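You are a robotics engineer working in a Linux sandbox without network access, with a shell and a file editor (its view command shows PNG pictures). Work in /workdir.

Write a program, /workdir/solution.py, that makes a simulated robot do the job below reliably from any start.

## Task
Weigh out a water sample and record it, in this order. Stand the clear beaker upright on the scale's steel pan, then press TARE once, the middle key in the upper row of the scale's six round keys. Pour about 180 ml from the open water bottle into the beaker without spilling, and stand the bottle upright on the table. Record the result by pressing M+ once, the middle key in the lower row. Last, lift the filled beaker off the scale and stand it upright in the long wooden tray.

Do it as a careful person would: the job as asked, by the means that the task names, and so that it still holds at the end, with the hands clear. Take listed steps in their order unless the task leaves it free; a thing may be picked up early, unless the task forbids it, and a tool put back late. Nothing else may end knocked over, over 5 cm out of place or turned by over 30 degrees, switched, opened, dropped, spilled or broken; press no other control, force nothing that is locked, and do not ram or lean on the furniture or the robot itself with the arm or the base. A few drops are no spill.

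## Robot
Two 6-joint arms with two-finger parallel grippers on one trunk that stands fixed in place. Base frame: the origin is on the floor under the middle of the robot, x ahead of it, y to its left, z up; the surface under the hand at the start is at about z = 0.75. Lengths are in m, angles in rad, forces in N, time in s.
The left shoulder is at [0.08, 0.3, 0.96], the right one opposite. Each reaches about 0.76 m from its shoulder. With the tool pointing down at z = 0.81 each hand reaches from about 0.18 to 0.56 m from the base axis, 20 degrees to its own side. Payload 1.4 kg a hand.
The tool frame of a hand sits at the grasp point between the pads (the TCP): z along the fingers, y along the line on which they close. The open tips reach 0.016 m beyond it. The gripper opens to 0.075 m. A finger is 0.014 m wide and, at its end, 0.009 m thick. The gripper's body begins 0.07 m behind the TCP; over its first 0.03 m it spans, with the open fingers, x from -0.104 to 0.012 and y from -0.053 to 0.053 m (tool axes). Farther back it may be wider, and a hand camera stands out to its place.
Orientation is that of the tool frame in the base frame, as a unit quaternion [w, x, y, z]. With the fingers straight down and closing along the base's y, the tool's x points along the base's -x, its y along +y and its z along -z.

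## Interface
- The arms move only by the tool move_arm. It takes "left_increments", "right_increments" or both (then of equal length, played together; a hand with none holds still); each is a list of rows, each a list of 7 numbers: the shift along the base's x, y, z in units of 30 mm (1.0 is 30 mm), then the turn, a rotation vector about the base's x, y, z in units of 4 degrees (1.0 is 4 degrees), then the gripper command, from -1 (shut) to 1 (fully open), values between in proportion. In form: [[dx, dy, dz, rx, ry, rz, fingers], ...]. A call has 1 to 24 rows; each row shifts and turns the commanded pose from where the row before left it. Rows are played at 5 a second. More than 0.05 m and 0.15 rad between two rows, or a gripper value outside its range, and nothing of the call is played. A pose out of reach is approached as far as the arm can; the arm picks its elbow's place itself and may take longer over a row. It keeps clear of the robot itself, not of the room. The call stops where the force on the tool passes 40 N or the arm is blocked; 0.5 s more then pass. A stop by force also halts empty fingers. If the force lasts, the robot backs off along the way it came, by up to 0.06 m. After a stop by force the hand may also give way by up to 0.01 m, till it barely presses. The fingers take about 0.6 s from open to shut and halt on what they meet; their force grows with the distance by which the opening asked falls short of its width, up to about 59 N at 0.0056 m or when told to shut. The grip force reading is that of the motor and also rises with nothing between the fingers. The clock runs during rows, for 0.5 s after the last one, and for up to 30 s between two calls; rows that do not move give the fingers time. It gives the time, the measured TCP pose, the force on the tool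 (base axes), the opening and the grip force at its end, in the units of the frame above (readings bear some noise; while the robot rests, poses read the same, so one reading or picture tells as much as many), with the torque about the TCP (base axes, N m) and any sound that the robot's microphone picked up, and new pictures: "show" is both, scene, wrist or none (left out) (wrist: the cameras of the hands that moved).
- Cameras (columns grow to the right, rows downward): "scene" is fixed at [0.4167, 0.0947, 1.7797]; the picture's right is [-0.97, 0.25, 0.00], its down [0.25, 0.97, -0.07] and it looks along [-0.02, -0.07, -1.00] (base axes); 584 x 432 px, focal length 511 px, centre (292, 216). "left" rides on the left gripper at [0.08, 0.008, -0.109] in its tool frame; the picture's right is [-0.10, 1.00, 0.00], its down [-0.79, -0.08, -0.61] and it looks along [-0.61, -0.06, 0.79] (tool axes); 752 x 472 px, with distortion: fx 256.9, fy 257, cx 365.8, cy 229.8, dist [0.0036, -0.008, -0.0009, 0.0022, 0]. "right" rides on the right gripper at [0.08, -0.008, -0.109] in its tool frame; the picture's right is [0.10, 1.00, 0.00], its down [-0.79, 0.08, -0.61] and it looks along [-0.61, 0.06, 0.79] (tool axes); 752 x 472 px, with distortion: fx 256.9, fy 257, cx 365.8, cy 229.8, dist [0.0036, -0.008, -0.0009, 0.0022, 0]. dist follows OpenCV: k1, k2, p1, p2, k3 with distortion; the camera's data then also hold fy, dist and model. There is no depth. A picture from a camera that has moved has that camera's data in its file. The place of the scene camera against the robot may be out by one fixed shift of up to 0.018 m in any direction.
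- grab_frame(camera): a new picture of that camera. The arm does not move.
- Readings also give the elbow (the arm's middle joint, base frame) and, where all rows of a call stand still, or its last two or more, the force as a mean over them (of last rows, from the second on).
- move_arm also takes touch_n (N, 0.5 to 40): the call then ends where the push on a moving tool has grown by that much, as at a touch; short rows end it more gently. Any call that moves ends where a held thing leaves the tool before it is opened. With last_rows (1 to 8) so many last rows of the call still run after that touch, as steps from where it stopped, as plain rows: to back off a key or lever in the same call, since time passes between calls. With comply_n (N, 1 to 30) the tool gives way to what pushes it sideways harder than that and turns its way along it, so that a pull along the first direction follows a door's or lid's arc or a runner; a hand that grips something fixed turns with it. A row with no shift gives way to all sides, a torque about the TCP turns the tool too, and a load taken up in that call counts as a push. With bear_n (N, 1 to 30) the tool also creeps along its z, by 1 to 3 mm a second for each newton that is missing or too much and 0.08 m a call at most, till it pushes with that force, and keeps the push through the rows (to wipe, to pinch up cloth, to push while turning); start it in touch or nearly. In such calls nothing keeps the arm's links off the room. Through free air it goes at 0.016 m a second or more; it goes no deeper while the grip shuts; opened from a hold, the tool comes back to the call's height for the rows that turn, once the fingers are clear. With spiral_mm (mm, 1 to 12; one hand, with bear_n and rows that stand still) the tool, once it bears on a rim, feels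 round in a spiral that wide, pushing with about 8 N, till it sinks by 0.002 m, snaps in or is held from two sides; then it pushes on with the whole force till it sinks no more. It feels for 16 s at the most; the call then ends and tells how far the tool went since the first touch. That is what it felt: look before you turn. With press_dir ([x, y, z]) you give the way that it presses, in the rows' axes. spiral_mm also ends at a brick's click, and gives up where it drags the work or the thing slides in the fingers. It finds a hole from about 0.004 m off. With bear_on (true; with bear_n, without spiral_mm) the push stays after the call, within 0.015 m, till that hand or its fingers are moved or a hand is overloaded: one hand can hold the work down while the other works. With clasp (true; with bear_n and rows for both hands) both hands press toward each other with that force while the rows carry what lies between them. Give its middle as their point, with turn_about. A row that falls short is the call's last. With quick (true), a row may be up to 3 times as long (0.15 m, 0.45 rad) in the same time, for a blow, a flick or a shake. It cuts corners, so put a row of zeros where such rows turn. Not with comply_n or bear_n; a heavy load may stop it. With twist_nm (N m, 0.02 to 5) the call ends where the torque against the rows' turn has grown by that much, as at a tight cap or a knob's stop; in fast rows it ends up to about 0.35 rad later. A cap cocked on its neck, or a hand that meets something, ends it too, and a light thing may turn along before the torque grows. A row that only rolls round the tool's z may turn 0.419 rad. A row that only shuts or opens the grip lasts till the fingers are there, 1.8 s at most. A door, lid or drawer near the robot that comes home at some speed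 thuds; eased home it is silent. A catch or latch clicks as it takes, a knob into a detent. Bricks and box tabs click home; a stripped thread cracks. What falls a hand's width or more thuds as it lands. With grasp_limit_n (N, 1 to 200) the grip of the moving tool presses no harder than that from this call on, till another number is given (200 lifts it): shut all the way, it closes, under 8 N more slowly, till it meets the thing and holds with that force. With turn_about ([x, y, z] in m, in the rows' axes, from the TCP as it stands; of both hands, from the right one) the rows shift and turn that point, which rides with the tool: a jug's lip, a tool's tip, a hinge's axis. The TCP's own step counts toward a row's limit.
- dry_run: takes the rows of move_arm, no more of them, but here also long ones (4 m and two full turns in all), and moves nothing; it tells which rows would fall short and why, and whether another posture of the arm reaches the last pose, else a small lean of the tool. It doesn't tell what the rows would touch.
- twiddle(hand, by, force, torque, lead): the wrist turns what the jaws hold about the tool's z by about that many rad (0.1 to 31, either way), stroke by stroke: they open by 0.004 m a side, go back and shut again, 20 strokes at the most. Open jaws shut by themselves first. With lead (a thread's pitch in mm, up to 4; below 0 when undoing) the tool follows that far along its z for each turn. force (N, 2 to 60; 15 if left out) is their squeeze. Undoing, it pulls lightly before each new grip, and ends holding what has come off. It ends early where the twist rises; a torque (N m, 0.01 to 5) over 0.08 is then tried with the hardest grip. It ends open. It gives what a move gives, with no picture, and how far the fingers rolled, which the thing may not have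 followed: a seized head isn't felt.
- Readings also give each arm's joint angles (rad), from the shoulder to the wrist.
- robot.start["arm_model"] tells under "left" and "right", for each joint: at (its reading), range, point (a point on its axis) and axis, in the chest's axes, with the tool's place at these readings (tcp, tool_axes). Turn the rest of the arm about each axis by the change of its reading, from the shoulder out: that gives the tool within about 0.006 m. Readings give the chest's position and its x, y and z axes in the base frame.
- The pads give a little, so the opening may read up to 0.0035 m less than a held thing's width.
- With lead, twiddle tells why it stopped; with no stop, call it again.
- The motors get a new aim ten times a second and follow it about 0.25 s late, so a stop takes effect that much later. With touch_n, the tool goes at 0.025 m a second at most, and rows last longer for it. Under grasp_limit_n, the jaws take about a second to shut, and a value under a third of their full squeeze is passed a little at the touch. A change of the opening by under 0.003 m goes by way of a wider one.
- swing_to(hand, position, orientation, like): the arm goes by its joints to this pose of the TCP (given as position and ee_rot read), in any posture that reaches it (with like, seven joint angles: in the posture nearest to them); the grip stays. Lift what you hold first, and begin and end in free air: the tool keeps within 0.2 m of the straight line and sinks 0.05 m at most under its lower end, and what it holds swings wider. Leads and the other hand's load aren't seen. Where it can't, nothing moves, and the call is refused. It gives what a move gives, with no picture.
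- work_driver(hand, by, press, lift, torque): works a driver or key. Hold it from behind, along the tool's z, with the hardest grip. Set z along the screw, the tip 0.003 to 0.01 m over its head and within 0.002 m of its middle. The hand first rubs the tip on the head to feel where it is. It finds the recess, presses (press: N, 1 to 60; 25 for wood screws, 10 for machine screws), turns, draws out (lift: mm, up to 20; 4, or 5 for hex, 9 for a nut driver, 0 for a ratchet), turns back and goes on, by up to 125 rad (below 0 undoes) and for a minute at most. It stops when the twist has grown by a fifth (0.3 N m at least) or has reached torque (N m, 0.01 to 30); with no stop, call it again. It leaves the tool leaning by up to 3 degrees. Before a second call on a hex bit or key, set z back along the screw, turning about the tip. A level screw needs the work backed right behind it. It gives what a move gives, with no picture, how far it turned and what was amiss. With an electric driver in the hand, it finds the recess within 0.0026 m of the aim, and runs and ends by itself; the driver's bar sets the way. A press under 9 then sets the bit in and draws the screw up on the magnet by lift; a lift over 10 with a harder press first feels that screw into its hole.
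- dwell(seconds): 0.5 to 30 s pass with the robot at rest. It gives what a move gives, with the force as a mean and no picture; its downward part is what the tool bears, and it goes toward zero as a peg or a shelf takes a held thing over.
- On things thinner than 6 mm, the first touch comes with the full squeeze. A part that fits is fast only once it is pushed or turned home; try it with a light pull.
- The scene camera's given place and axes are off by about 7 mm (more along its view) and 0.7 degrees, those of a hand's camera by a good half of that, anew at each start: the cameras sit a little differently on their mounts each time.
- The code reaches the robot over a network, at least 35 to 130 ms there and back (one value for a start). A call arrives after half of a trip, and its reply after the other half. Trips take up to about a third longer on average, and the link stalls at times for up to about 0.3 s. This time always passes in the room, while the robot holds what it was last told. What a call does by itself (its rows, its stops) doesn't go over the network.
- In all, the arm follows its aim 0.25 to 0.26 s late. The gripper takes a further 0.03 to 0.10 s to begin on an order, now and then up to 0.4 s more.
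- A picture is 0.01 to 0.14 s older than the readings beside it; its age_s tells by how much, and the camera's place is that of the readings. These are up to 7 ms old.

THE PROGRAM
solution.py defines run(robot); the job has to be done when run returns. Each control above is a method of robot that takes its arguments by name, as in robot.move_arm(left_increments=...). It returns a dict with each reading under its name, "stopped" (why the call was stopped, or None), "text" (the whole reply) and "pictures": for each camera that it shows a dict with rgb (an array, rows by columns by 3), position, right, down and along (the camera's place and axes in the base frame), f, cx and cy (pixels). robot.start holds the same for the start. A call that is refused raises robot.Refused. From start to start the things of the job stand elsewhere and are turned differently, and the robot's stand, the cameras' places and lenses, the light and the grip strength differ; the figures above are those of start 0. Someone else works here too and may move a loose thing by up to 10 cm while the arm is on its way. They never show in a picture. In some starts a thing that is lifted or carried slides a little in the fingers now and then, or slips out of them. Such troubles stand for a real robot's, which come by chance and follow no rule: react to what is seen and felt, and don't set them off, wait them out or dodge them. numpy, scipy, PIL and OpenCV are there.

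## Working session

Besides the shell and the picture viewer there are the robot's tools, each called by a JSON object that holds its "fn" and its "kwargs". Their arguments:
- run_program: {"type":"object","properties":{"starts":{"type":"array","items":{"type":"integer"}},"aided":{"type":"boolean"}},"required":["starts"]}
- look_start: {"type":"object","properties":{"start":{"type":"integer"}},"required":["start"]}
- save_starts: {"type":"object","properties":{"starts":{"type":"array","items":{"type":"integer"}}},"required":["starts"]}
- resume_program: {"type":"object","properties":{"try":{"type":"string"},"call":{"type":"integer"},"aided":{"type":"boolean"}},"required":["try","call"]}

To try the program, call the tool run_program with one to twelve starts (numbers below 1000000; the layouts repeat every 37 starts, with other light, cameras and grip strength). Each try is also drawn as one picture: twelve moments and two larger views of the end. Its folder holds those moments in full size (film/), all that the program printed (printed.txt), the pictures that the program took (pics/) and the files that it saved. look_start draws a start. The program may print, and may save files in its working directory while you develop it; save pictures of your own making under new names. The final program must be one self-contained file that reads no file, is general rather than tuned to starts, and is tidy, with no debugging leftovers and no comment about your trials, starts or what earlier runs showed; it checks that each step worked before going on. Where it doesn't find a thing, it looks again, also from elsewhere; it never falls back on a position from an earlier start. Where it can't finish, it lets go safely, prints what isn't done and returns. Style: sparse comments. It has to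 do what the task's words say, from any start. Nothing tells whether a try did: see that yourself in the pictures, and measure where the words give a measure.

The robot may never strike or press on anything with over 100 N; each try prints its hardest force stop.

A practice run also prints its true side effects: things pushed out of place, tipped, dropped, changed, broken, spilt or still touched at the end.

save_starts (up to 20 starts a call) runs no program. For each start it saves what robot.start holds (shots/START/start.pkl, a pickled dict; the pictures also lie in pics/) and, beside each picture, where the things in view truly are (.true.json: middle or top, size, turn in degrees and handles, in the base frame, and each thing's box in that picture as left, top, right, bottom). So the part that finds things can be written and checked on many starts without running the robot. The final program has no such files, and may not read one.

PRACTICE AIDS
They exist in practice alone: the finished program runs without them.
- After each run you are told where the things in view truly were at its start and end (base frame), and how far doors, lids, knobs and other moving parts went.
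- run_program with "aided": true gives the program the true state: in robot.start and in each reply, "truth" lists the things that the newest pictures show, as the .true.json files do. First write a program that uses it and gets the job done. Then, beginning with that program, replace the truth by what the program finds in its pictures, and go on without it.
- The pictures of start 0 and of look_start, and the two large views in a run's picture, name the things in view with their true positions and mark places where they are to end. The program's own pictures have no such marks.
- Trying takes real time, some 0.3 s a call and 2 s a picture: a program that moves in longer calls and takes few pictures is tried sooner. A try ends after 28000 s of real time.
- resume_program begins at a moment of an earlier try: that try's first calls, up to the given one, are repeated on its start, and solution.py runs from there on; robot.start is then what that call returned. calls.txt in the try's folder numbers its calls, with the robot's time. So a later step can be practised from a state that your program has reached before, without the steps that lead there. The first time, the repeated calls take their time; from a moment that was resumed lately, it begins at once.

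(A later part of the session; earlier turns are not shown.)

```bash
cd /workdir/dev; cat src/10_arm.py
```

```text
"""Weighs out a water sample on the bench scale and stands it in the wooden tray.

The right hand moves the beaker, presses the keys and reads the display; the left hand pours.
Both arms are calibrated on the scale's printed panel, and all things are found with the hand cameras.
"""
import time
from contextlib import suppress

import cv2
import numpy as np
from scipy.spatial.transform import Rotation

X, Y, Z = np.eye(3)
TABLE = 0.75
BODY_FRONT, BODY_TOP = 0.205, 0.88
inv, norm, rad = np.linalg.inv, np.linalg.norm, np.radians


class Failed(Exception):
    """A step that could not be finished."""


class Setback(Failed):
    """A mishap after which the step can be begun again."""


def turn(vector):
    return cv2.Rodrigues(np.asarray(vector, float))[0]


def turn_vector(R):
    return Rotation.from_matrix(R).as_rotvec()


def frame(R, p):
    T = np.eye(4)
    T[:3, :3], T[:3, 3] = R, p
    return T


def shifted(T, by):
    return frame(T[:3, :3], T[:3, 3] + by)


def apply(T, points):
    return np.asarray(points) @ T[:3, :3].T + T[:3, 3]


def apart(A, B):
    """Shift and turn that lead from frame A to frame B."""
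    return np.r_[B[:3, 3] - A[:3, 3], turn_vector(B[:3, :3] @ A[:3, :3].T)]


def level(heading):
    return np.array([np.cos(rad(heading)), np.sin(rad(heading)), 0.0])


def bearing(vector):
    return np.degrees(np.arctan2(vector[1], vector[0]))


def aim(p, heading, lift, roll=0.0):
    """Tool frame at p; a lift of 0 degrees points the fingers down, 90 along the heading."""
    return frame(turn(Z * rad(heading)) @ turn(-Y * rad(lift)) @ np.diag([-1.0, 1, -1]) @ turn(Z * rad(roll)), p)


def eased(rows):
    s = np.arange(1, rows + 1) / rows
    return s * s * (3 - 2 * s)


class Chain:
    """Kinematics of one arm."""

    def __init__(self, model, chest):
        used = [i for i, axis in enumerate(model["axis"]) if any(axis)]
        self.home = np.array(model["at"])[used]
        self.low, self.high = np.array(model["range"])[used].T
        self.points = np.array(model["point"])[used] + chest
        self.axes = np.array(model["axis"])[used]
        self.axes /= norm(self.axes, axis=1)[:, None]
        self.tool = frame(Rotation.from_matrix(np.array(model["tool_axes"]).T).as_matrix(), np.add(model["tcp"], chest))
        upper, fore = np.diff(self.points[1:4], axis=0)
        straight = self.home[2] - np.arccos(upper @ fore / norm(upper) / norm(fore))
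        self.low[2] = straight + 0.12

    def walk(self, q):
        R, p, points, axes = np.eye(3), np.zeros(3), [], []
        for point, axis, angle in zip(self.points, self.axes, q - self.home):
            points.append(R @ point + p)
            axes.append(R @ axis)
            R = R @ turn(axis * angle)
            p = points[-1] - R @ point
        return frame(R, p) @ self.tool, np.array(points), np.array(axes)

    def pose(self, q):
        return self.walk(q)[0]

    def jacobian(self, q, point=(0, 0, 0)):
        T, points, axes = self.walk(q)
        return np.r_[np.cross(axes, apply(T, point) - points).T, axes.T]

    def solve(self, target, q, offset=0.0):
        """Joint angles near q for a tool frame, and how far they miss it."""
        weight = np.array([1, 1, 1, 0.2, 0.2, 0.2])
        for _ in range(30):
            T, points, axes = self.walk(q + offset)
            error = apart(T, target) * weight
            if norm(error) < 3e-5:
                break
            J = np.r_[np.cross(axes, T[:3, 3] - points).T, axes.T] * weight[:, None]
            pull = J.T @ error
            J[:, ((q <= self.low) & (pull < 0)) | ((q >= self.high) & (pull > 0))] = 0
            step = J.T @ np.linalg.solve(J @ J.T + 1e-5 * np.eye(6), error)
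            q = np.clip(q + step * min(1, 0.4 / (np.abs(step).max() + 1e-9)), self.low, self.high)
            if np.abs(step).max() < 1e-5:
                break
        return q, norm(error)


class Arm:
    """Moves one arm in true coordinates, making up for its soft joints, their friction and the load."""

    STIFFNESS = np.array([80, 80, 80, 10, 10, 10.0])
    FRICTION = rad([0.2, 0.6, 0.45, 0.3, 0.35, 0.25])

    def __init__(self, robot, hand):
        self.robot, self.hand = robot, hand
        self.chain = Chain(robot.start["arm_model"][hand], robot.start["chest position"])
        self.shoulder = self.chain.points[0]
        self.q = self.chain.home
        self.read(robot.start)
        self.goal, self.command = self.q.copy(), self.q.copy()
        self.offset, self.way = np.zeros((2, 6))
        self.force, self.point = np.zeros((2, 3))
        self.grip = 1.0
        self.given_mount = inv(self.chain.pose(self.q)) @ camera_frame(robot.start["pictures"][hand])
        self.mount = self.given_mount
        self.tips, self.backdrop = None, [robot.start["pictures"][hand]["rgb"][..., 1]]
        self.held, self.clicks = None, 0

    def read(self, reply):
        w, x, y, z = reply[self.hand + "_ee_rot"]
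        T = frame(Rotation.from_quat([x, y, z, w]).as_matrix(), reply[self.hand + "_position"])
        self.q = self.chain.solve(T, np.delete(reply[self.hand + "_joint angles"], 2))[0]
        self.gap, self.clock = reply[self.hand + "_finger_gap"], reply["clock"]

    @property
    def pose(self):
        return self.chain.pose(self.q + self.offset)

    @property
    def planned(self):
        return self.chain.pose(self.goal + self.offset)

    def room(self, target):
        """The least angle that a joint has left at this pose, sparing the elbow most; below 0 out of reach."""
        q, miss = self.chain.solve(target, self.chain.home, self.offset)
        eye = apply(self.chain.pose(q), self.given_mount[:3, 3])
        miss = max(miss, min(BODY_FRONT - eye[0], BODY_TOP - eye[2]))
        left = np.minimum(q - self.chain.low, self.chain.high - q) * [1, 1, 0.3, 1, 1, 1]
        return left.min() if miss < 5e-4 else -10 * miss

    def pick(self, plans, margin=0.12):
        """The first plan, a list of tool frames, that leaves the joints this much room, else the roomiest."""
        tried = []
        for plan in plans:
            tried.append((min(self.room(T) for T in plan), plan))
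            if tried[-1][0] >= margin:
                return plan
        room, plan = max(tried, key=lambda t: t[0])
        note('little room', round(room, 2))  #dbg
        if room < -0.05:
            raise Failed(f"the place is out of the {self.hand} arm's reach")
        return plan

    def sag(self, force):
        return self.chain.jacobian(self.goal, self.point)[:3].T @ force / self.STIFFNESS

    def follow(self, goals, force=None, rest=1, **options):
        """Play joint goals, one a row, while the force that the tool exerts goes over to a new value."""
        force = self.force if force is None else np.asarray(force, float)
        commands = []
        for s, goal in zip(eased(len(goals)), goals):
            self.way = np.clip(self.way + (goal - self.goal) / rad(0.15), -1, 1)
            self.goal = goal
            command = goal + self.sag(self.force + s * (force - self.force)) + self.way * self.FRICTION
            command = np.clip(command, self.chain.low + 0.005, self.chain.high - 0.005)
            last = commands[-1] if commands else self.command
            step = apart(self.chain.pose(last), self.chain.pose(command))
            parts = 1 + int(max(norm(step[:3]) / 0.045, norm(step[3:]) / 0.135))
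            commands += list(np.linspace(last, command, parts + 1)[1:])
        self.force = force
        commands += commands[-1:] * rest
        for first in range(0, len(commands), 24):
            self.play(commands[first:first + 24], options)

    def play(self, commands, options):
        poses = [self.chain.pose(q) for q in [self.command] + commands]
        units = np.repeat([0.03, rad(4)], 3)
        rows = [(apart(A, B) / units).tolist() + [self.grip] for A, B in zip(poses, poses[1:])]
        reply = self.robot.move_arm(**{self.hand + "_increments": rows}, **options)
        self.read(reply)
        self.command = commands[-1]
        self.clicks += sum(line.count("click") for line in reply["text"].splitlines() if "heard" in line)
        trace(self, reply, len(rows))  #dbg
        if reply["stopped"] or ("out of reach" in reply["text"] and norm(apart(self.planned, self.pose)[:3]) > 0.015):
            self.hold_here()
            raise Setback(f"the {self.hand} arm did not get there ({reply['stopped'] or 'out of reach'})")

    def hold_here(self):
        """Set the commanded pose afresh, so that the arm bears its load where it is."""
        self.goal, self.way = self.q.copy(), np.zeros(6)
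        self.command = self.q + self.sag(self.force)
        T = self.chain.pose(self.command)
        with suppress(self.robot.Refused):
            self.read(self.robot.swing_to(hand=self.hand, position=T[:3, 3].tolist(), like=np.insert(self.command, 2, 0).tolist(),
                                          orientation=np.roll(Rotation.from_matrix(T[:3, :3]).as_quat(), 1).tolist()))

    def trace(self, targets, **options):
        """Go through these tool frames, one a row."""
        goals = [self.goal]
        for target in targets:
            goals.append(self.chain.solve(target, goals[-1], self.offset)[0])
        self.follow(goals[1:], **options)

    def move(self, target, speed=0.1, **options):
        """Go on a straight line."""
        start = self.planned
        step = apart(start, target)
        rows = 2 + int(5 * max(norm(step[:3]), 0.2 * norm(step[3:])) / speed)
        self.trace([frame(turn(s * step[3:]) @ start[:3, :3], start[:3, 3] + s * step[:3]) for s in eased(rows)], **options)

    def travel(self, target):
        self.move(target, 0.16)

    def shift(self, by, speed, **options):
        self.move(shifted(self.planned, by), speed, **options)

    def point_at(self, place, point, along, within, rounds=2):
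        """Use the wrist, the finest part of the arm, to bring a point of the tool onto a line through a place."""
        across = np.eye(3) - np.outer(along, along)
        for _ in range(rounds):
            error = across @ (place - apply(self.pose, point))
            if norm(error) < within:
                break
            J = across @ self.chain.jacobian(self.q + self.offset, point)[:3] * [0, 0, 0, 1, 1, 0]
            step = J.T @ np.linalg.solve(J @ J.T + 3e-3 * np.eye(3), error)
            self.follow([self.goal + np.clip(step, -0.06, 0.06)])

    def relax(self):
        """Stop pushing and stay where the arm has got to."""
        self.goal, self.way = self.q.copy(), np.zeros(6)
        self.follow([self.goal] * 3, force=np.zeros(3))

    def fingers(self, grip, squeeze=200):
        self.grip = grip
        self.follow([self.goal], rest=4, grasp_limit_n=squeeze)

    def look(self):
        view = View(self, self.robot.grab_frame(camera=self.hand)["pictures"][self.hand])
        if self.gap > 0.073:
            self.backdrop = self.backdrop[-4:] + [view.rgb[..., 1]]
        return view
```

```bash
cd /workdir/dev; sed -n 1,420p src/90_job.py
```

```text
# Places in the scale's level axes, from the TARE key; those of a hand come with heading and lift.
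PAN, PAN_HALF = np.array([-0.062, 0.129, 0.037]), np.array([0.107, 0.096])
PARK = np.array([-0.032, 0.33, -0.07])
SIGHTS = {"right": [(-0.13, -0.23, 55, 35), (-0.2, -0.12, 45, 30), (-0.2, -0.16, 5, 30), (-0.25, -0.36, 15, 20)],
          "left": [(-0.26, -0.05, 15, 35), (-0.3, -0.16, -10, 40), (-0.25, -0.11, -20, 35), (-0.28, -0.04, -35, 25),
                   (-0.29, 0.22, 0, 25)]}
DISPLAY_SIGHTS = [(-0.125, -0.115, 50, 50), (-0.16, -0.09, 35, 50), (-0.11, -0.14, 60, 45)]
TRAY_SIGHTS = [(-0.22, -0.2, -20, 20), (-0.25, -0.32, 15, 20)]
TRAY_WATCH = (-0.22, 0.04, -55, 30)

ABOVE_ALL = TABLE + 0.265
PRESS_POINT = np.array([0.0055, 0.006, 0.015])  # The corner of the shut fingers that meets a key first.
SAMPLE, SHORTFALL, GRAM = 180, 7, 0.00981
POUR_AXIS, POUR_SPIN = 15, 35
PARK_HEADING = -25  # A hand turned aside shortens the bottle's lever on the wrist.
ATTEMPTS, LEAST_MATCH = 6, 0.33


class Thing:
    """A round thing, and the stages of a hand's way to it: distance, height over the grip and lift."""

    def __init__(self, name, matcher, tracker, width, weight, squeeze, stages):
        self.name, self.matcher, self.tracker = name, matcher, tracker
        self.width, self.weight, self.squeeze, self.stages = width, weight, squeeze, stages
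        self.place = self.in_hand = self.first_hold = None

    def held_at(self, base, heading):
        return frame(turn(Z * rad(heading)), base) @ inv(self.in_hand)


def grip_at(base, heading, lift, height):
    return aim(base + 0.003 * level(heading) + height * Z, heading, lift)


def heading_of(T):
    return bearing(T[:3, 1]) - 90


def lift_of(T):
    return np.degrees(np.arccos(-T[2, 2]))


def lifts_near(wanted):
    return sorted(range(10, 81, 5), key=lambda lift: abs(lift - wanted))


class Job:
    def __init__(self, robot):
        _S['job'] = self  #dbg
        self.robot = robot
        self.left, self.right = Arm(robot, "left"), Arm(robot, "right")
        self.scale = Scale((self.left, self.right))
        self.beaker = Thing("beaker", beaker_match, None, 0.069, 1.0, 25,
                            [(0.13, 0.145, 30), (0.075, 0.065, 45), (0.07, 0.012, 90), (0.05, 0.004, 90)])
        self.bottle = Thing("bottle", bottle_match, track_label, 0.06, 4.3, 30,
                            [(0.16, 0.177, 40), (0.14, 0.112, 55), (0.09, 0.052, 65), (0.052, 0.01, 90)])
        self.display, self.tared = None, False
        self.grams = self.tilt = 0

    # Looking

    @property
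    def floor(self):
        return self.scale.at(PARK)[2]

    def hover(self, arm, place, heading, lift):
        arm.travel(arm.pick([aim(place, heading, near)] for near in lifts_near(lift))[0])

    def look_from(self, arm, x, y, heading, lift, height=ABOVE_ALL):
        self.hover(arm, (*self.scale.at((x, y, 0))[:2], height), self.scale.heading + heading, lift)
        return arm.look()

    def rest(self, arm):
        self.hover(arm, (0.38, arm.shoulder[1], ABOVE_ALL), 0, 20)

    def calibrate(self, view):
        if view.arm.tips is None:
            tips = find_fingertips(view)
            view.arm.tips = None if tips is None else (view, tips)
        return self.scale.see(view)

    def tour(self, arm):
        views = []
        for sight in SIGHTS[arm.hand]:
            views.append(self.look_from(arm, *sight))
            self.calibrate(views[-1])
        return views

    def survey(self):
        tag('survey')  #dbg
        for arm in self.scale.arms:
            arm.travel(aim((*arm.pose[:2, 3], ABOVE_ALL), 0, 20))
        for x, y, heading in ((0.45, -0.2, 50), (0.42, -0.1, 25), (0.5, -0.25, 70), (0.42, -0.25, 5), (0.42, -0.25, -30)):
            self.hover(self.right, (x, y, ABOVE_ALL), heading, 35)
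            views = [self.right.look()]
            if self.calibrate(views[0]) is not None:
                break
        else:
            raise Failed("the scale was not found")
        views += self.tour(self.right)
        tag('survey left')  #dbg
        views += self.tour(self.left)
        note('state', np.degrees(self.scale.state[:6]), self.scale.state[6:9] * 1000, np.degrees(self.scale.state[12:18]), self.scale.state[18:21] * 1000, self.scale.state[24:27] * 1000, self.scale.heading)  #dbg
        self.search(self.bottle, views)
        self.search(self.beaker, views)

    def search(self, thing, views):
        """Look for a thing all over the table and the pan."""
        table = np.r_[self.scale.at((-0.06, -0.02, 0))[:2], self.floor]
        found = [locate(thing.matcher, views, *area) for area in ((table, (0.27, 0.42)), (self.scale.at(PAN), PAN_HALF))]
        thing.place, match = max(found, key=lambda f: f[1])
        report(thing, thing.place, match, 'search')  #dbg

    def follow_up(self, thing, view, reach):
        """Find a thing again near its last place; gives how far it is from there."""
        place, match = locate(thing.matcher, [view], thing.place, (reach, reach))
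        report(thing, place, match, 'wide' if reach > 0.05 else 'near')  #dbg
        if match < LEAST_MATCH:
            raise Setback(f"the {thing.name} is not where it was")
        moved, thing.place = norm(place - thing.place), place
        return moved

    def watch(self):
        """Turn the right camera on the display and the pan."""
        self.right.grip = -1
        for sight in DISPLAY_SIGHTS:
            self.display = self.scale.see(self.look_from(self.right, *sight, ABOVE_ALL - 0.03))
            if self.display is not None:
                return
        raise Setback("the scale's panel cannot be seen")

    def reading(self):
        grams = read_display(self.right.look(), self.display)
        return read_display(self.right.look(), self.display) if grams is None else grams

    def weigh(self):
        """The display's reading, once it is steady."""
        last = None
        for _ in range(8):
            grams = self.reading()
            if None not in (grams, last) and abs(grams - last) <= 1:
                return grams
            last = grams
            self.robot.dwell(seconds=0.6)
        raise Setback("the display cannot be read")

    def on_pan(self, place):
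        return np.all(np.abs(place - self.scale.at(PAN)) < (*PAN_HALF - BEAKER_RADIUS, 0.02))

    def beaker_moved(self):
        """Check the beaker's place on the pan; where the hand left it is kept as the finer figure."""
        left_at = self.beaker.place
        moved = self.follow_up(self.beaker, self.right.look(), 0.12) > 0.022
        self.beaker.place = np.r_[(self.beaker.place if moved else left_at)[:2], self.scale.at(PAN)[2]]
        return moved

    # Handling

    def stage(self, arm, grip, heading, distance, rise, lift):
        """A tool frame on the way to a grip from which the camera sees the thing's base."""
        def plans():
            for near in lifts_near(lift):
                eye = apply(aim((rise + 0.06) * Z, 0, near), arm.mount[:3, 3])
                away = max(distance, eye[0] + eye[2] * np.tan(rad(near + 1)))
                yield [aim(grip + rise * Z - away * level(heading), heading, near)]
        return arm.pick(plans(), 0.08)[0]

    def grasp(self, arm, thing, plans, first_stage=0):
        """Go to a thing in stages, looking at each, and close the fingers on it."""
        arm.grip, number = 1.0, first_stage
        for _ in range(3 * len(thing.stages)):
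            if number <= max(first_stage, 2):
                target = arm.pick(plans(thing.place), 0.15)[0]
                heading, lift, height = heading_of(target), lift_of(target), target[2, 3] - thing.place[2]
            distance, rise, flattest = thing.stages[number]
            tag(f'{thing.name} stage {number}')  #dbg
            close = number >= 2
            arm.move(self.stage(arm, thing.place + height * Z, heading, distance, rise, min(flattest, lift)), 0.07 if close else 0.16)
            moved = self.follow_up(thing, arm.look(), 0.016 if close else 0.12)
            if close and moved > 0.019:
                raise Setback(f"the {thing.name} has moved")
            number += moved < 0.03
            if number == len(thing.stages):
                break
        else:
            raise Setback(f"the {thing.name} keeps moving")
        tag(f'{thing.name} in')  #dbg
        target, ahead = grip_at(thing.place, heading, lift, height), level(heading)
        note('grip', round(heading), round(lift), round(height, 3))  #dbg
        arm.move(shifted(target, -0.038 * ahead), 0.04)
        arm.point_at(apply(target, 0.01 * Z), 0.01 * Z, ahead, 0.002)
        arm.shift(ahead * (ahead @ (target[:3, 3] - arm.pose[:3, 3])), 0.04)
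        arm.look()  #dbg
        arm.fingers(-1, thing.squeeze)
        if abs(arm.gap - thing.width) > 0.0052:
            raise Setback(f"the fingers did not close round the {thing.name}")
        across = arm.pose[:3, 1]
        thing.place = thing.place - across * (across @ (thing.place - arm.pose[:3, 3]))
        thing.in_hand = inv(arm.pose) @ frame(turn(Z * rad(heading)), thing.place)
        thing.first_hold = (arm.look(), thing.in_hand) if thing.tracker else None
        arm.held, arm.point = thing, apply(thing.in_hand, 0.8 * height * Z)
        tell(arm, thing)  #dbg

    def check_hold(self, arm):
        """Check that the thing is still in the fingers, and follow small slides."""
        thing = arm.held
        slipped = abs(arm.gap - thing.width) > 0.0052
        if thing.tracker and not slipped:
            in_hand, match = thing.tracker(arm.look(), *thing.first_hold)
            note('track', round(match, 2), apart(thing.first_hold[1], in_hand) * np.repeat([1000, 57.3], 3))  #dbg
            thing.in_hand = in_hand if match > 0.5 else thing.in_hand
            slipped = match <= 0.5 or norm(apart(thing.first_hold[1], in_hand)[:3]) > 0.022
        tell(arm, thing)  #dbg
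        if slipped:
            raise Setback(f"the {thing.name} has slipped")

    def lift(self, arm, weight):
        thing = arm.held
        tag(f'{thing.name} lift')  #dbg
        arm.move(thing.held_at(thing.place + 0.025 * Z, heading_of(arm.planned)), 0.03, force=weight * Z)
        self.check_hold(arm)

    def carry(self, arm, base, heading=None):
        arm.move(arm.held.held_at(base, bearing(base - arm.shoulder) if heading is None else heading), 0.09)
        self.check_hold(arm)

    def over_pan(self, place):
        return np.r_[place[:2], self.scale.at(PAN)[2] + 0.035]

    def drawn_in(self, place):
        """Over a place at carrying height, but nearer where the right arm would be stretched."""
        away = (place - self.right.shoulder) * [1, 1, 0]
        return self.over_pan(place - away * max(0, 1 - 0.67 / norm(away)))

    def set_down(self, arm, base):
        """Lower the held thing until its weight is off the arm, and open the fingers."""
        thing, heading = arm.held, heading_of(arm.planned)
        tag(f'{thing.name} down')  #dbg
        arm.move(thing.held_at(base + 0.02 * Z, heading), 0.06)
        tell(arm, thing)  #dbg
        arm.move(thing.held_at(base - 0.002 * Z, heading), 0.02)
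        arm.follow([arm.goal] * 8, force=-1.2 * Z)
        thing.place = np.r_[(arm.pose @ thing.in_hand)[:2, 3], base[2]]
        tell(arm, thing)  #dbg
        arm.relax()
        arm.fingers(1)
        arm.held = None

    def withdraw(self, arm):
        tag('withdraw')  #dbg
        T = arm.planned
        back = -level(heading_of(T))
        if T[2, 3] < ABOVE_ALL - 0.02:
            arm.shift(0.045 * back + 0.025 * Z, 0.05)
            self.hover(arm, (*(T[:3, 3] + 0.08 * back)[:2], ABOVE_ALL), heading_of(T), 50)

    def inspect(self, arm, thing):
        """Check from above that a thing stands where it was left; gives the picture."""
        arm.travel(self.stage(arm, thing.place + 0.08 * Z, heading_of(arm.planned), *thing.stages[0]))
        view = arm.look()
        self.follow_up(thing, view, 0.12)
        return view

    def let_go(self, arm):
        """Stand a held thing back where it was taken, open the hand and draw it clear."""
        thing = arm.held
        tag('let go')  #dbg
        arm.follow([arm.goal], rest=5)
        if thing:
            base, heading = (arm.pose @ thing.in_hand)[:3, 3], heading_of(arm.planned)
            if arm.gap > 0.02:
                if norm((base - thing.place)[:2]) > 0.02:
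                    for place in (base, thing.place):
                        arm.move(thing.held_at(self.over_pan(place), heading), 0.08)
                self.set_down(arm, thing.place)
            else:
                on_pan = np.r_[base[:2], self.scale.at(PAN)[2]]
                thing.place, arm.held = on_pan if self.on_pan(on_pan) else np.r_[base[:2], self.floor], None
                arm.shift(0.04 * Z, 0.05, force=np.zeros(3))
        arm.relax()
        if arm.gap > 0.02:
            arm.fingers(1)
        self.withdraw(arm)

    def persist(self, step, arm, thing):
        """Do a step; after a setback free the hand and begin again, from the second time on with a new search."""
        for attempt in range(ATTEMPTS):
            try:
                if attempt:
                    self.let_go(arm)
                    other = self.left if arm is self.right else self.right
                    if other.held is None:
                        self.rest(other)
                if attempt > 1 and thing:
                    self.search(thing, self.tour(arm))
                return step()
            except Setback as setback:
                print(f"Setback: {setback}.")
                note('SETBACK', setback)  #dbg
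        raise Failed("it went wrong too often")

    # The steps

    def bottle_plans(self, lifts, headings):
        def plans(place):
            for lift in lifts:
                for heading in headings:
                    yield [grip_at(place, heading, lift, 0.088), aim(place + 0.1 * Z - 0.1 * level(heading), heading, lift - 5)]
        return plans

    def beaker_plans(self, goal):
        def plans(place):
            # The camera hangs below the hand, so flat grips are taken higher and only where the reach calls for them.
            far = norm((place - self.right.shoulder)[:2]) > 0.72
            for lift, height in [(78, 0.082)] if far else [(55, 0.075), (60, 0.075), (65, 0.075), (71, 0.082)]:
                yield [grip_at(base, bearing(base - self.right.shoulder), lift, height)
                       for base in (place, self.drawn_in(place), goal, self.over_pan(goal))]
        return plans

    def park_bottle(self):
        park = self.scale.at(PARK)
        self.carry(self.left, self.over_pan(park), self.scale.heading + PARK_HEADING)
        self.set_down(self.left, park)

    def clear_way(self):
        """Move the bottle from before the scale to its side, and hold it there ready for pouring."""
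        arm, bottle, first_stage = self.left, self.bottle, 0
        if bottle.place[1] < self.scale.at(PARK)[1] - 0.06:
            self.grasp(arm, bottle, self.bottle_plans((75, 70, 65), (0, -15, -30, -45, -60)))
            self.lift(arm, bottle.weight - self.grams * GRAM)
            self.carry(arm, self.over_pan(bottle.place), heading_of(arm.planned))
            self.park_bottle()
            first_stage = len(bottle.stages) - 1
        self.grasp(arm, bottle, self.bottle_plans((80, 75), self.scale.heading + PARK_HEADING + np.array([0, -10, 5])), first_stage)

    def load_scale(self):
        """Stand the beaker on the pan unless it is there, and check that the scale bears it."""
        arm, beaker = self.right, self.beaker
        if not self.on_pan(beaker.place):
            far = norm((self.scale.at(PAN) - arm.shoulder)[:2]) > 0.71
            spot = self.scale.at(PAN - ((0.056, 0.046, 0) if far else (0.04, 0.035, 0)))
            self.grasp(arm, beaker, self.beaker_plans(spot))
            self.lift(arm, beaker.weight + self.grams * GRAM)
            self.carry(arm, self.drawn_in(beaker.place))
            self.carry(arm, self.over_pan(spot))
            self.set_down(arm, spot)
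            self.withdraw(arm)
        tag('check pan')  #dbg
        self.watch()
        self.beaker_moved()
        grams = self.weigh()
        if not self.on_pan(beaker.place) or grams < (-5 if self.tared else 20):
            raise Setback("the beaker does not stand on the pan")
        self.grams = grams if self.tared else 0

    def fingertip(self, key):
        """The panel's frame as the right camera sees it, and the fingertip's place from a key in its axes."""
        panel = self.scale.see(self.right.look())
        if panel is None:
            raise Setback("the keys cannot be seen")
        note('tip', (apply(inv(panel), apply(self.right.pose, PRESS_POINT)) - on_panel(key)) * 1000, keys())  #dbg
        return panel, apply(inv(panel), apply(self.right.pose, PRESS_POINT)) - on_panel(key)

    def push(self, key, lead):
        """Steer the fingertip onto a key and push until it clicks; gives how far it drifted on the last stretch."""
        arm, normal = self.right, self.scale.panel[:3, 2]
        for gap in (0.017, 0.011, 0.011, 0.011, 0.011, 0.011):
            panel, off = self.fingertip(key)
            if arm.clicks or (norm((off - lead)[:2]) < 0.0018 and off[2] < 0.015):
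                break
            if abs(off[2] - gap) > 0.003:
                arm.shift((gap - off[2]) * normal, 0.02)
            arm.point_at(apply(panel, on_panel(key) + lead), PRESS_POINT, normal, 0.001)
        else:
            raise Setback("the fingertip did not come to rest over the key")
        if not arm.clicks:
            arm.shift((KEY_HEIGHT + 0.0015 - off[2]) * normal, 0.008)
        if not arm.clicks:
            off = self.fingertip(key)[1]
        for force in (2.5, 4, 6):
            if not arm.clicks and norm(off[:2]) < 0.0045:
                arm.shift(-0.002 * normal, 0.008, force=-force * normal)
                tip_report(self, key)  #dbg
        return (off - lead) * [1, 1, 0]

    def press(self, key):
        """Press a key once; tells whether it clicked."""
        arm, normal, lead = self.right, self.scale.panel[:3, 2], 0.0015 * X
        tag('press')  #dbg
        place = apply(self.scale.panel, on_panel(key))
        turns = [aim(place, self.scale.heading + 70 - 30 * s, 55 + 15 * s, -35 * s) for s in np.linspace(0, 1, 9)]
        T = arm.pick(([shifted(T, gap * normal - T[:3, :3] @ PRESS_POINT) for gap in (0, 0.04)] for T in turns), 0.18)[0]
        clear = shifted(T, 0.07 * normal - 0.02 * T[:3, 2])
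        arm.grip, arm.point, arm.clicks = -1, PRESS_POINT, 0
        arm.travel(clear)
        for _ in range(ATTEMPTS):
            try:
                arm.move(shifted(T, 0.03 * normal))
                lead = -0.6 * self.push(key, lead)
            except Setback as setback:
                print(f"Setback: {setback}.")
                note('SETBACK', setback)  #dbg
            arm.shift(0.025 * normal, 0.08, force=np.zeros(3))
            if arm.clicks:
                break
        arm.move(clear)
        note('clicks', arm.clicks)  #dbg
        return arm.clicks > 0

    def tare(self):
        self.tared = self.tared or self.press(TARE)
        self.watch()
        self.tared = abs(self.weigh()) <= 1
        if not self.tared:
            raise Setback("the display did not go to zero")

    def pour_pose(self, beaker, tilt):
        """The left tool's frame with the bottle's lip over the beaker and the hand above the bottle."""
        axis = self.scale.heading + POUR_AXIS
        R = turn(level(axis) * rad(tilt)) @ turn(Z * rad(axis))
```

```bash
cd /workdir/dev; sed -n 420,600p src/90_job.py; cat build.py
```

```text
        R = turn(level(axis) * rad(tilt)) @ turn(Z * rad(axis))
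        over = np.interp(tilt, (45, 60, 70, 80), (0.095, 0.055, 0.04, 0.03))
        lip = beaker + (BEAKER_HEIGHT + over) * Z + 0.002 * level(axis + 90)
        return frame(R @ turn(Z * rad(-POUR_SPIN)), lip - R @ [0, -MOUTH_RADIUS, BOTTLE_HEIGHT]) @ inv(self.bottle.in_hand)

    def tip(self, beaker, tilt, rate):
        start, self.tilt = self.tilt, tilt
        rows = max(1, round(5 * abs(tilt - start) / rate))
        self.left.point = apply(self.bottle.in_hand, (0, 0, 0.072 + 0.025 * (tilt / 90) ** 3))
        self.left.trace([self.pour_pose(beaker, start + s * (tilt - start)) for s in eased(rows)], rest=0,
                        force=(self.bottle.weight - self.grams * GRAM) * Z)

    def start_flow(self, beaker):
        """Tip the bottle in steps, checking it and the beaker before each, until the display rises."""
        before = self.grams
        while self.grams < before + 2:
            if self.tilt > 100:
                raise Failed("no more water comes")
            self.check_hold(self.left)
            if self.beaker_moved():
                raise Setback("the beaker has moved")
            self.tip(beaker, self.tilt + np.clip(0.03 * (SAMPLE - self.grams), 0.4, 2.5), 8)
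            self.grams = self.reading()
            if self.grams is None or self.grams < before - 3:
                self.grams = before
                raise Setback("the display does not show the sample")
            pour_report(self, self.tilt, 0)  #dbg

    def fill(self, beaker):
        """Steer the flow by the display, ever slower, until what is under way completes the sample."""
        flow = 0
        while self.tilt < 105:
            seconds_left = (SAMPLE - self.grams) / max(flow, 0.1) - 0.5
            if seconds_left < 1:
                return time.sleep(max(seconds_left, 0))
            clock = self.left.clock
            self.tip(beaker, self.tilt + np.clip(0.01 * (SAMPLE - self.grams), 0.2, 0.8) - 0.01 * min(flow, 20), 10)
            grams = self.reading()
            if grams is None or not -3 < grams - self.grams < 70:
                return
            flow += 0.7 * ((grams - self.grams) / (self.left.clock - clock) - flow)
            self.grams = grams
            pour_report(self, self.tilt, flow)  #dbg

    def dispense(self):
        """Bring the lifted bottle over the beaker, pour until the display shows the sample and tip it back."""
        tag('tilt')  #dbg
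        self.beaker_moved()
        beaker, self.tilt, onset = self.beaker.place, 45, 65
        self.left.move(self.pour_pose(beaker, self.tilt), 0.06)
        try:
            self.check_hold(self.left)
            while self.grams < SAMPLE - SHORTFALL:
                self.tip(beaker, onset, 8)
                tag('pour')  #dbg
                self.start_flow(beaker)
                self.fill(beaker)
                onset = self.tilt - 1.5
                tag('untilt')  #dbg
                self.tip(beaker, self.tilt - 10, 25)
                self.grams = self.weigh()
                note('poured', self.grams)  #dbg
        finally:
            self.tip(beaker, 45, 15)

    def pour(self):
        arm, bottle = self.left, self.bottle
        if self.grams < SAMPLE - SHORTFALL:
            if arm.held is None:
                self.clear_way()
            self.persist(self.load_scale, self.right, self.beaker)
            self.lift(arm, bottle.weight - self.grams * GRAM)
            self.carry(arm, self.over_pan(bottle.place) + 0.005 * Z, self.scale.heading + POUR_AXIS - POUR_SPIN)
            self.dispense()
            self.park_bottle()
            self.withdraw(arm)
        self.inspect(arm, bottle)

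    def record(self):
        self.load_scale()
        if not self.press(MEMORY_PLUS):
            raise Failed("M+ did not click")

    def see_tray(self, arm, sights):
        views = [self.look_from(arm, *sight) for sight in sights]
        tray = find_tray(views, np.r_[self.scale.at((-0.1, -0.25, 0))[:2], self.floor + TRAY_FLOOR], (0.2, 0.15))
        if tray is None:
            raise Setback("the tray cannot be seen")
        return tray

    def spot_in(self, tray):
        """The place nearest the tray's middle to which the held beaker can be brought."""
        arm, spots = self.right, apply(tray, np.outer((0, -0.04, 0.04, -0.08, 0.08), X))
        T = arm.pick(([self.beaker.held_at(spot, bearing(spot - arm.shoulder))] for spot in spots), 0.1)[0]
        return (T @ self.beaker.in_hand)[:3, 3]

    def unload_scale(self):
        """Take the beaker to the tray, while the left camera makes sure that the tray stays under it."""
        arm, beaker = self.right, self.beaker
        tag('tray')  #dbg
        arm.grip = 1.0
        tray = self.see_tray(arm, TRAY_SIGHTS)
        left_error = self.see_tray(self.left, [TRAY_WATCH])[:3, 3] - tray[:3, 3]
        if norm(left_error) > 0.04:
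            raise Setback("the tray has moved")
        self.rest(self.left)
        self.grasp(arm, beaker, self.beaker_plans(tray[:3, 3]))
        self.lift(arm, beaker.weight + self.grams * GRAM)
        self.carry(arm, self.drawn_in(beaker.place))
        spot, heights = self.spot_in(tray), [0.135, 0.04]
        for _ in range(ATTEMPTS):
            self.carry(arm, spot + heights[0] * Z)
            tray = shifted(self.see_tray(self.left, [TRAY_WATCH]), -left_error)
            if np.any(np.abs(apply(inv(tray), spot)[:2]) > (0.09, 0.007)):
                spot = self.spot_in(tray)
            elif not (heights := heights[1:]):
                break
        else:
            raise Setback("the tray keeps moving")
        self.set_down(arm, spot)
        self.withdraw(arm)
        seen = find_tray([self.inspect(arm, beaker)], tray[:3, 3], (0.12, 0.12))
        note('in tray', apply(inv(tray if seen is None else seen), beaker.place) * 1000)  #dbg
        if np.any(np.abs(apply(inv(tray if seen is None else seen), beaker.place)[:2]) > (0.11, 0.024)):
            raise Setback("the beaker does not stand in the tray")
        self.rest(self.left)

    def steps(self):
        return [("find the things", self.survey, self.right, None),
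                ("move the bottle aside", self.clear_way, self.left, self.bottle),
                ("stand the beaker on the pan", self.load_scale, self.right, self.beaker),
                ("press TARE", self.tare, self.right, None),
                ("pour the sample and stand the bottle on the table", self.pour, self.left, self.bottle),
                ("press M+", self.record, self.right, self.beaker),
                ("stand the beaker in the tray", self.unload_scale, self.right, self.beaker)]


def run(robot):
    job = Job(robot)
    steps = job.steps()
    for number, (_, *step) in enumerate(steps):
        try:
            job.persist(*step)
        except (Failed, robot.Refused) as reason:
            note('FAILED', reason, _tb.format_exc())  #dbg
            print(f"Stopped because {reason}. Not done: " + "; ".join(step[0] for step in steps[number:]) + ".")
            for arm in job.scale.arms:
                with suppress(Failed, robot.Refused):
                    job.let_go(arm)
            return
    print(f"Done: {job.grams} g of water weighed out and recorded.")
import glob,sys,re
src=''.join(open(f).read() for f in sorted(glob.glob('/workdir/dev/src/*.py')))
if 'final' in sys.argv:
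    src=''.join(l for l in src.splitlines(True) if '#dbg' not in l).rstrip()+'\n'
else:
    src+=open('/workdir/dev/dbg.py').read()
    for f in sys.argv[1:]: src+='\n'+open('/workdir/dev/'+f).read()
open('/workdir/solution.py','w').write(src)
open('/workdir/dev/sol.py','w').write(src)
compile(src,'s','exec')
```

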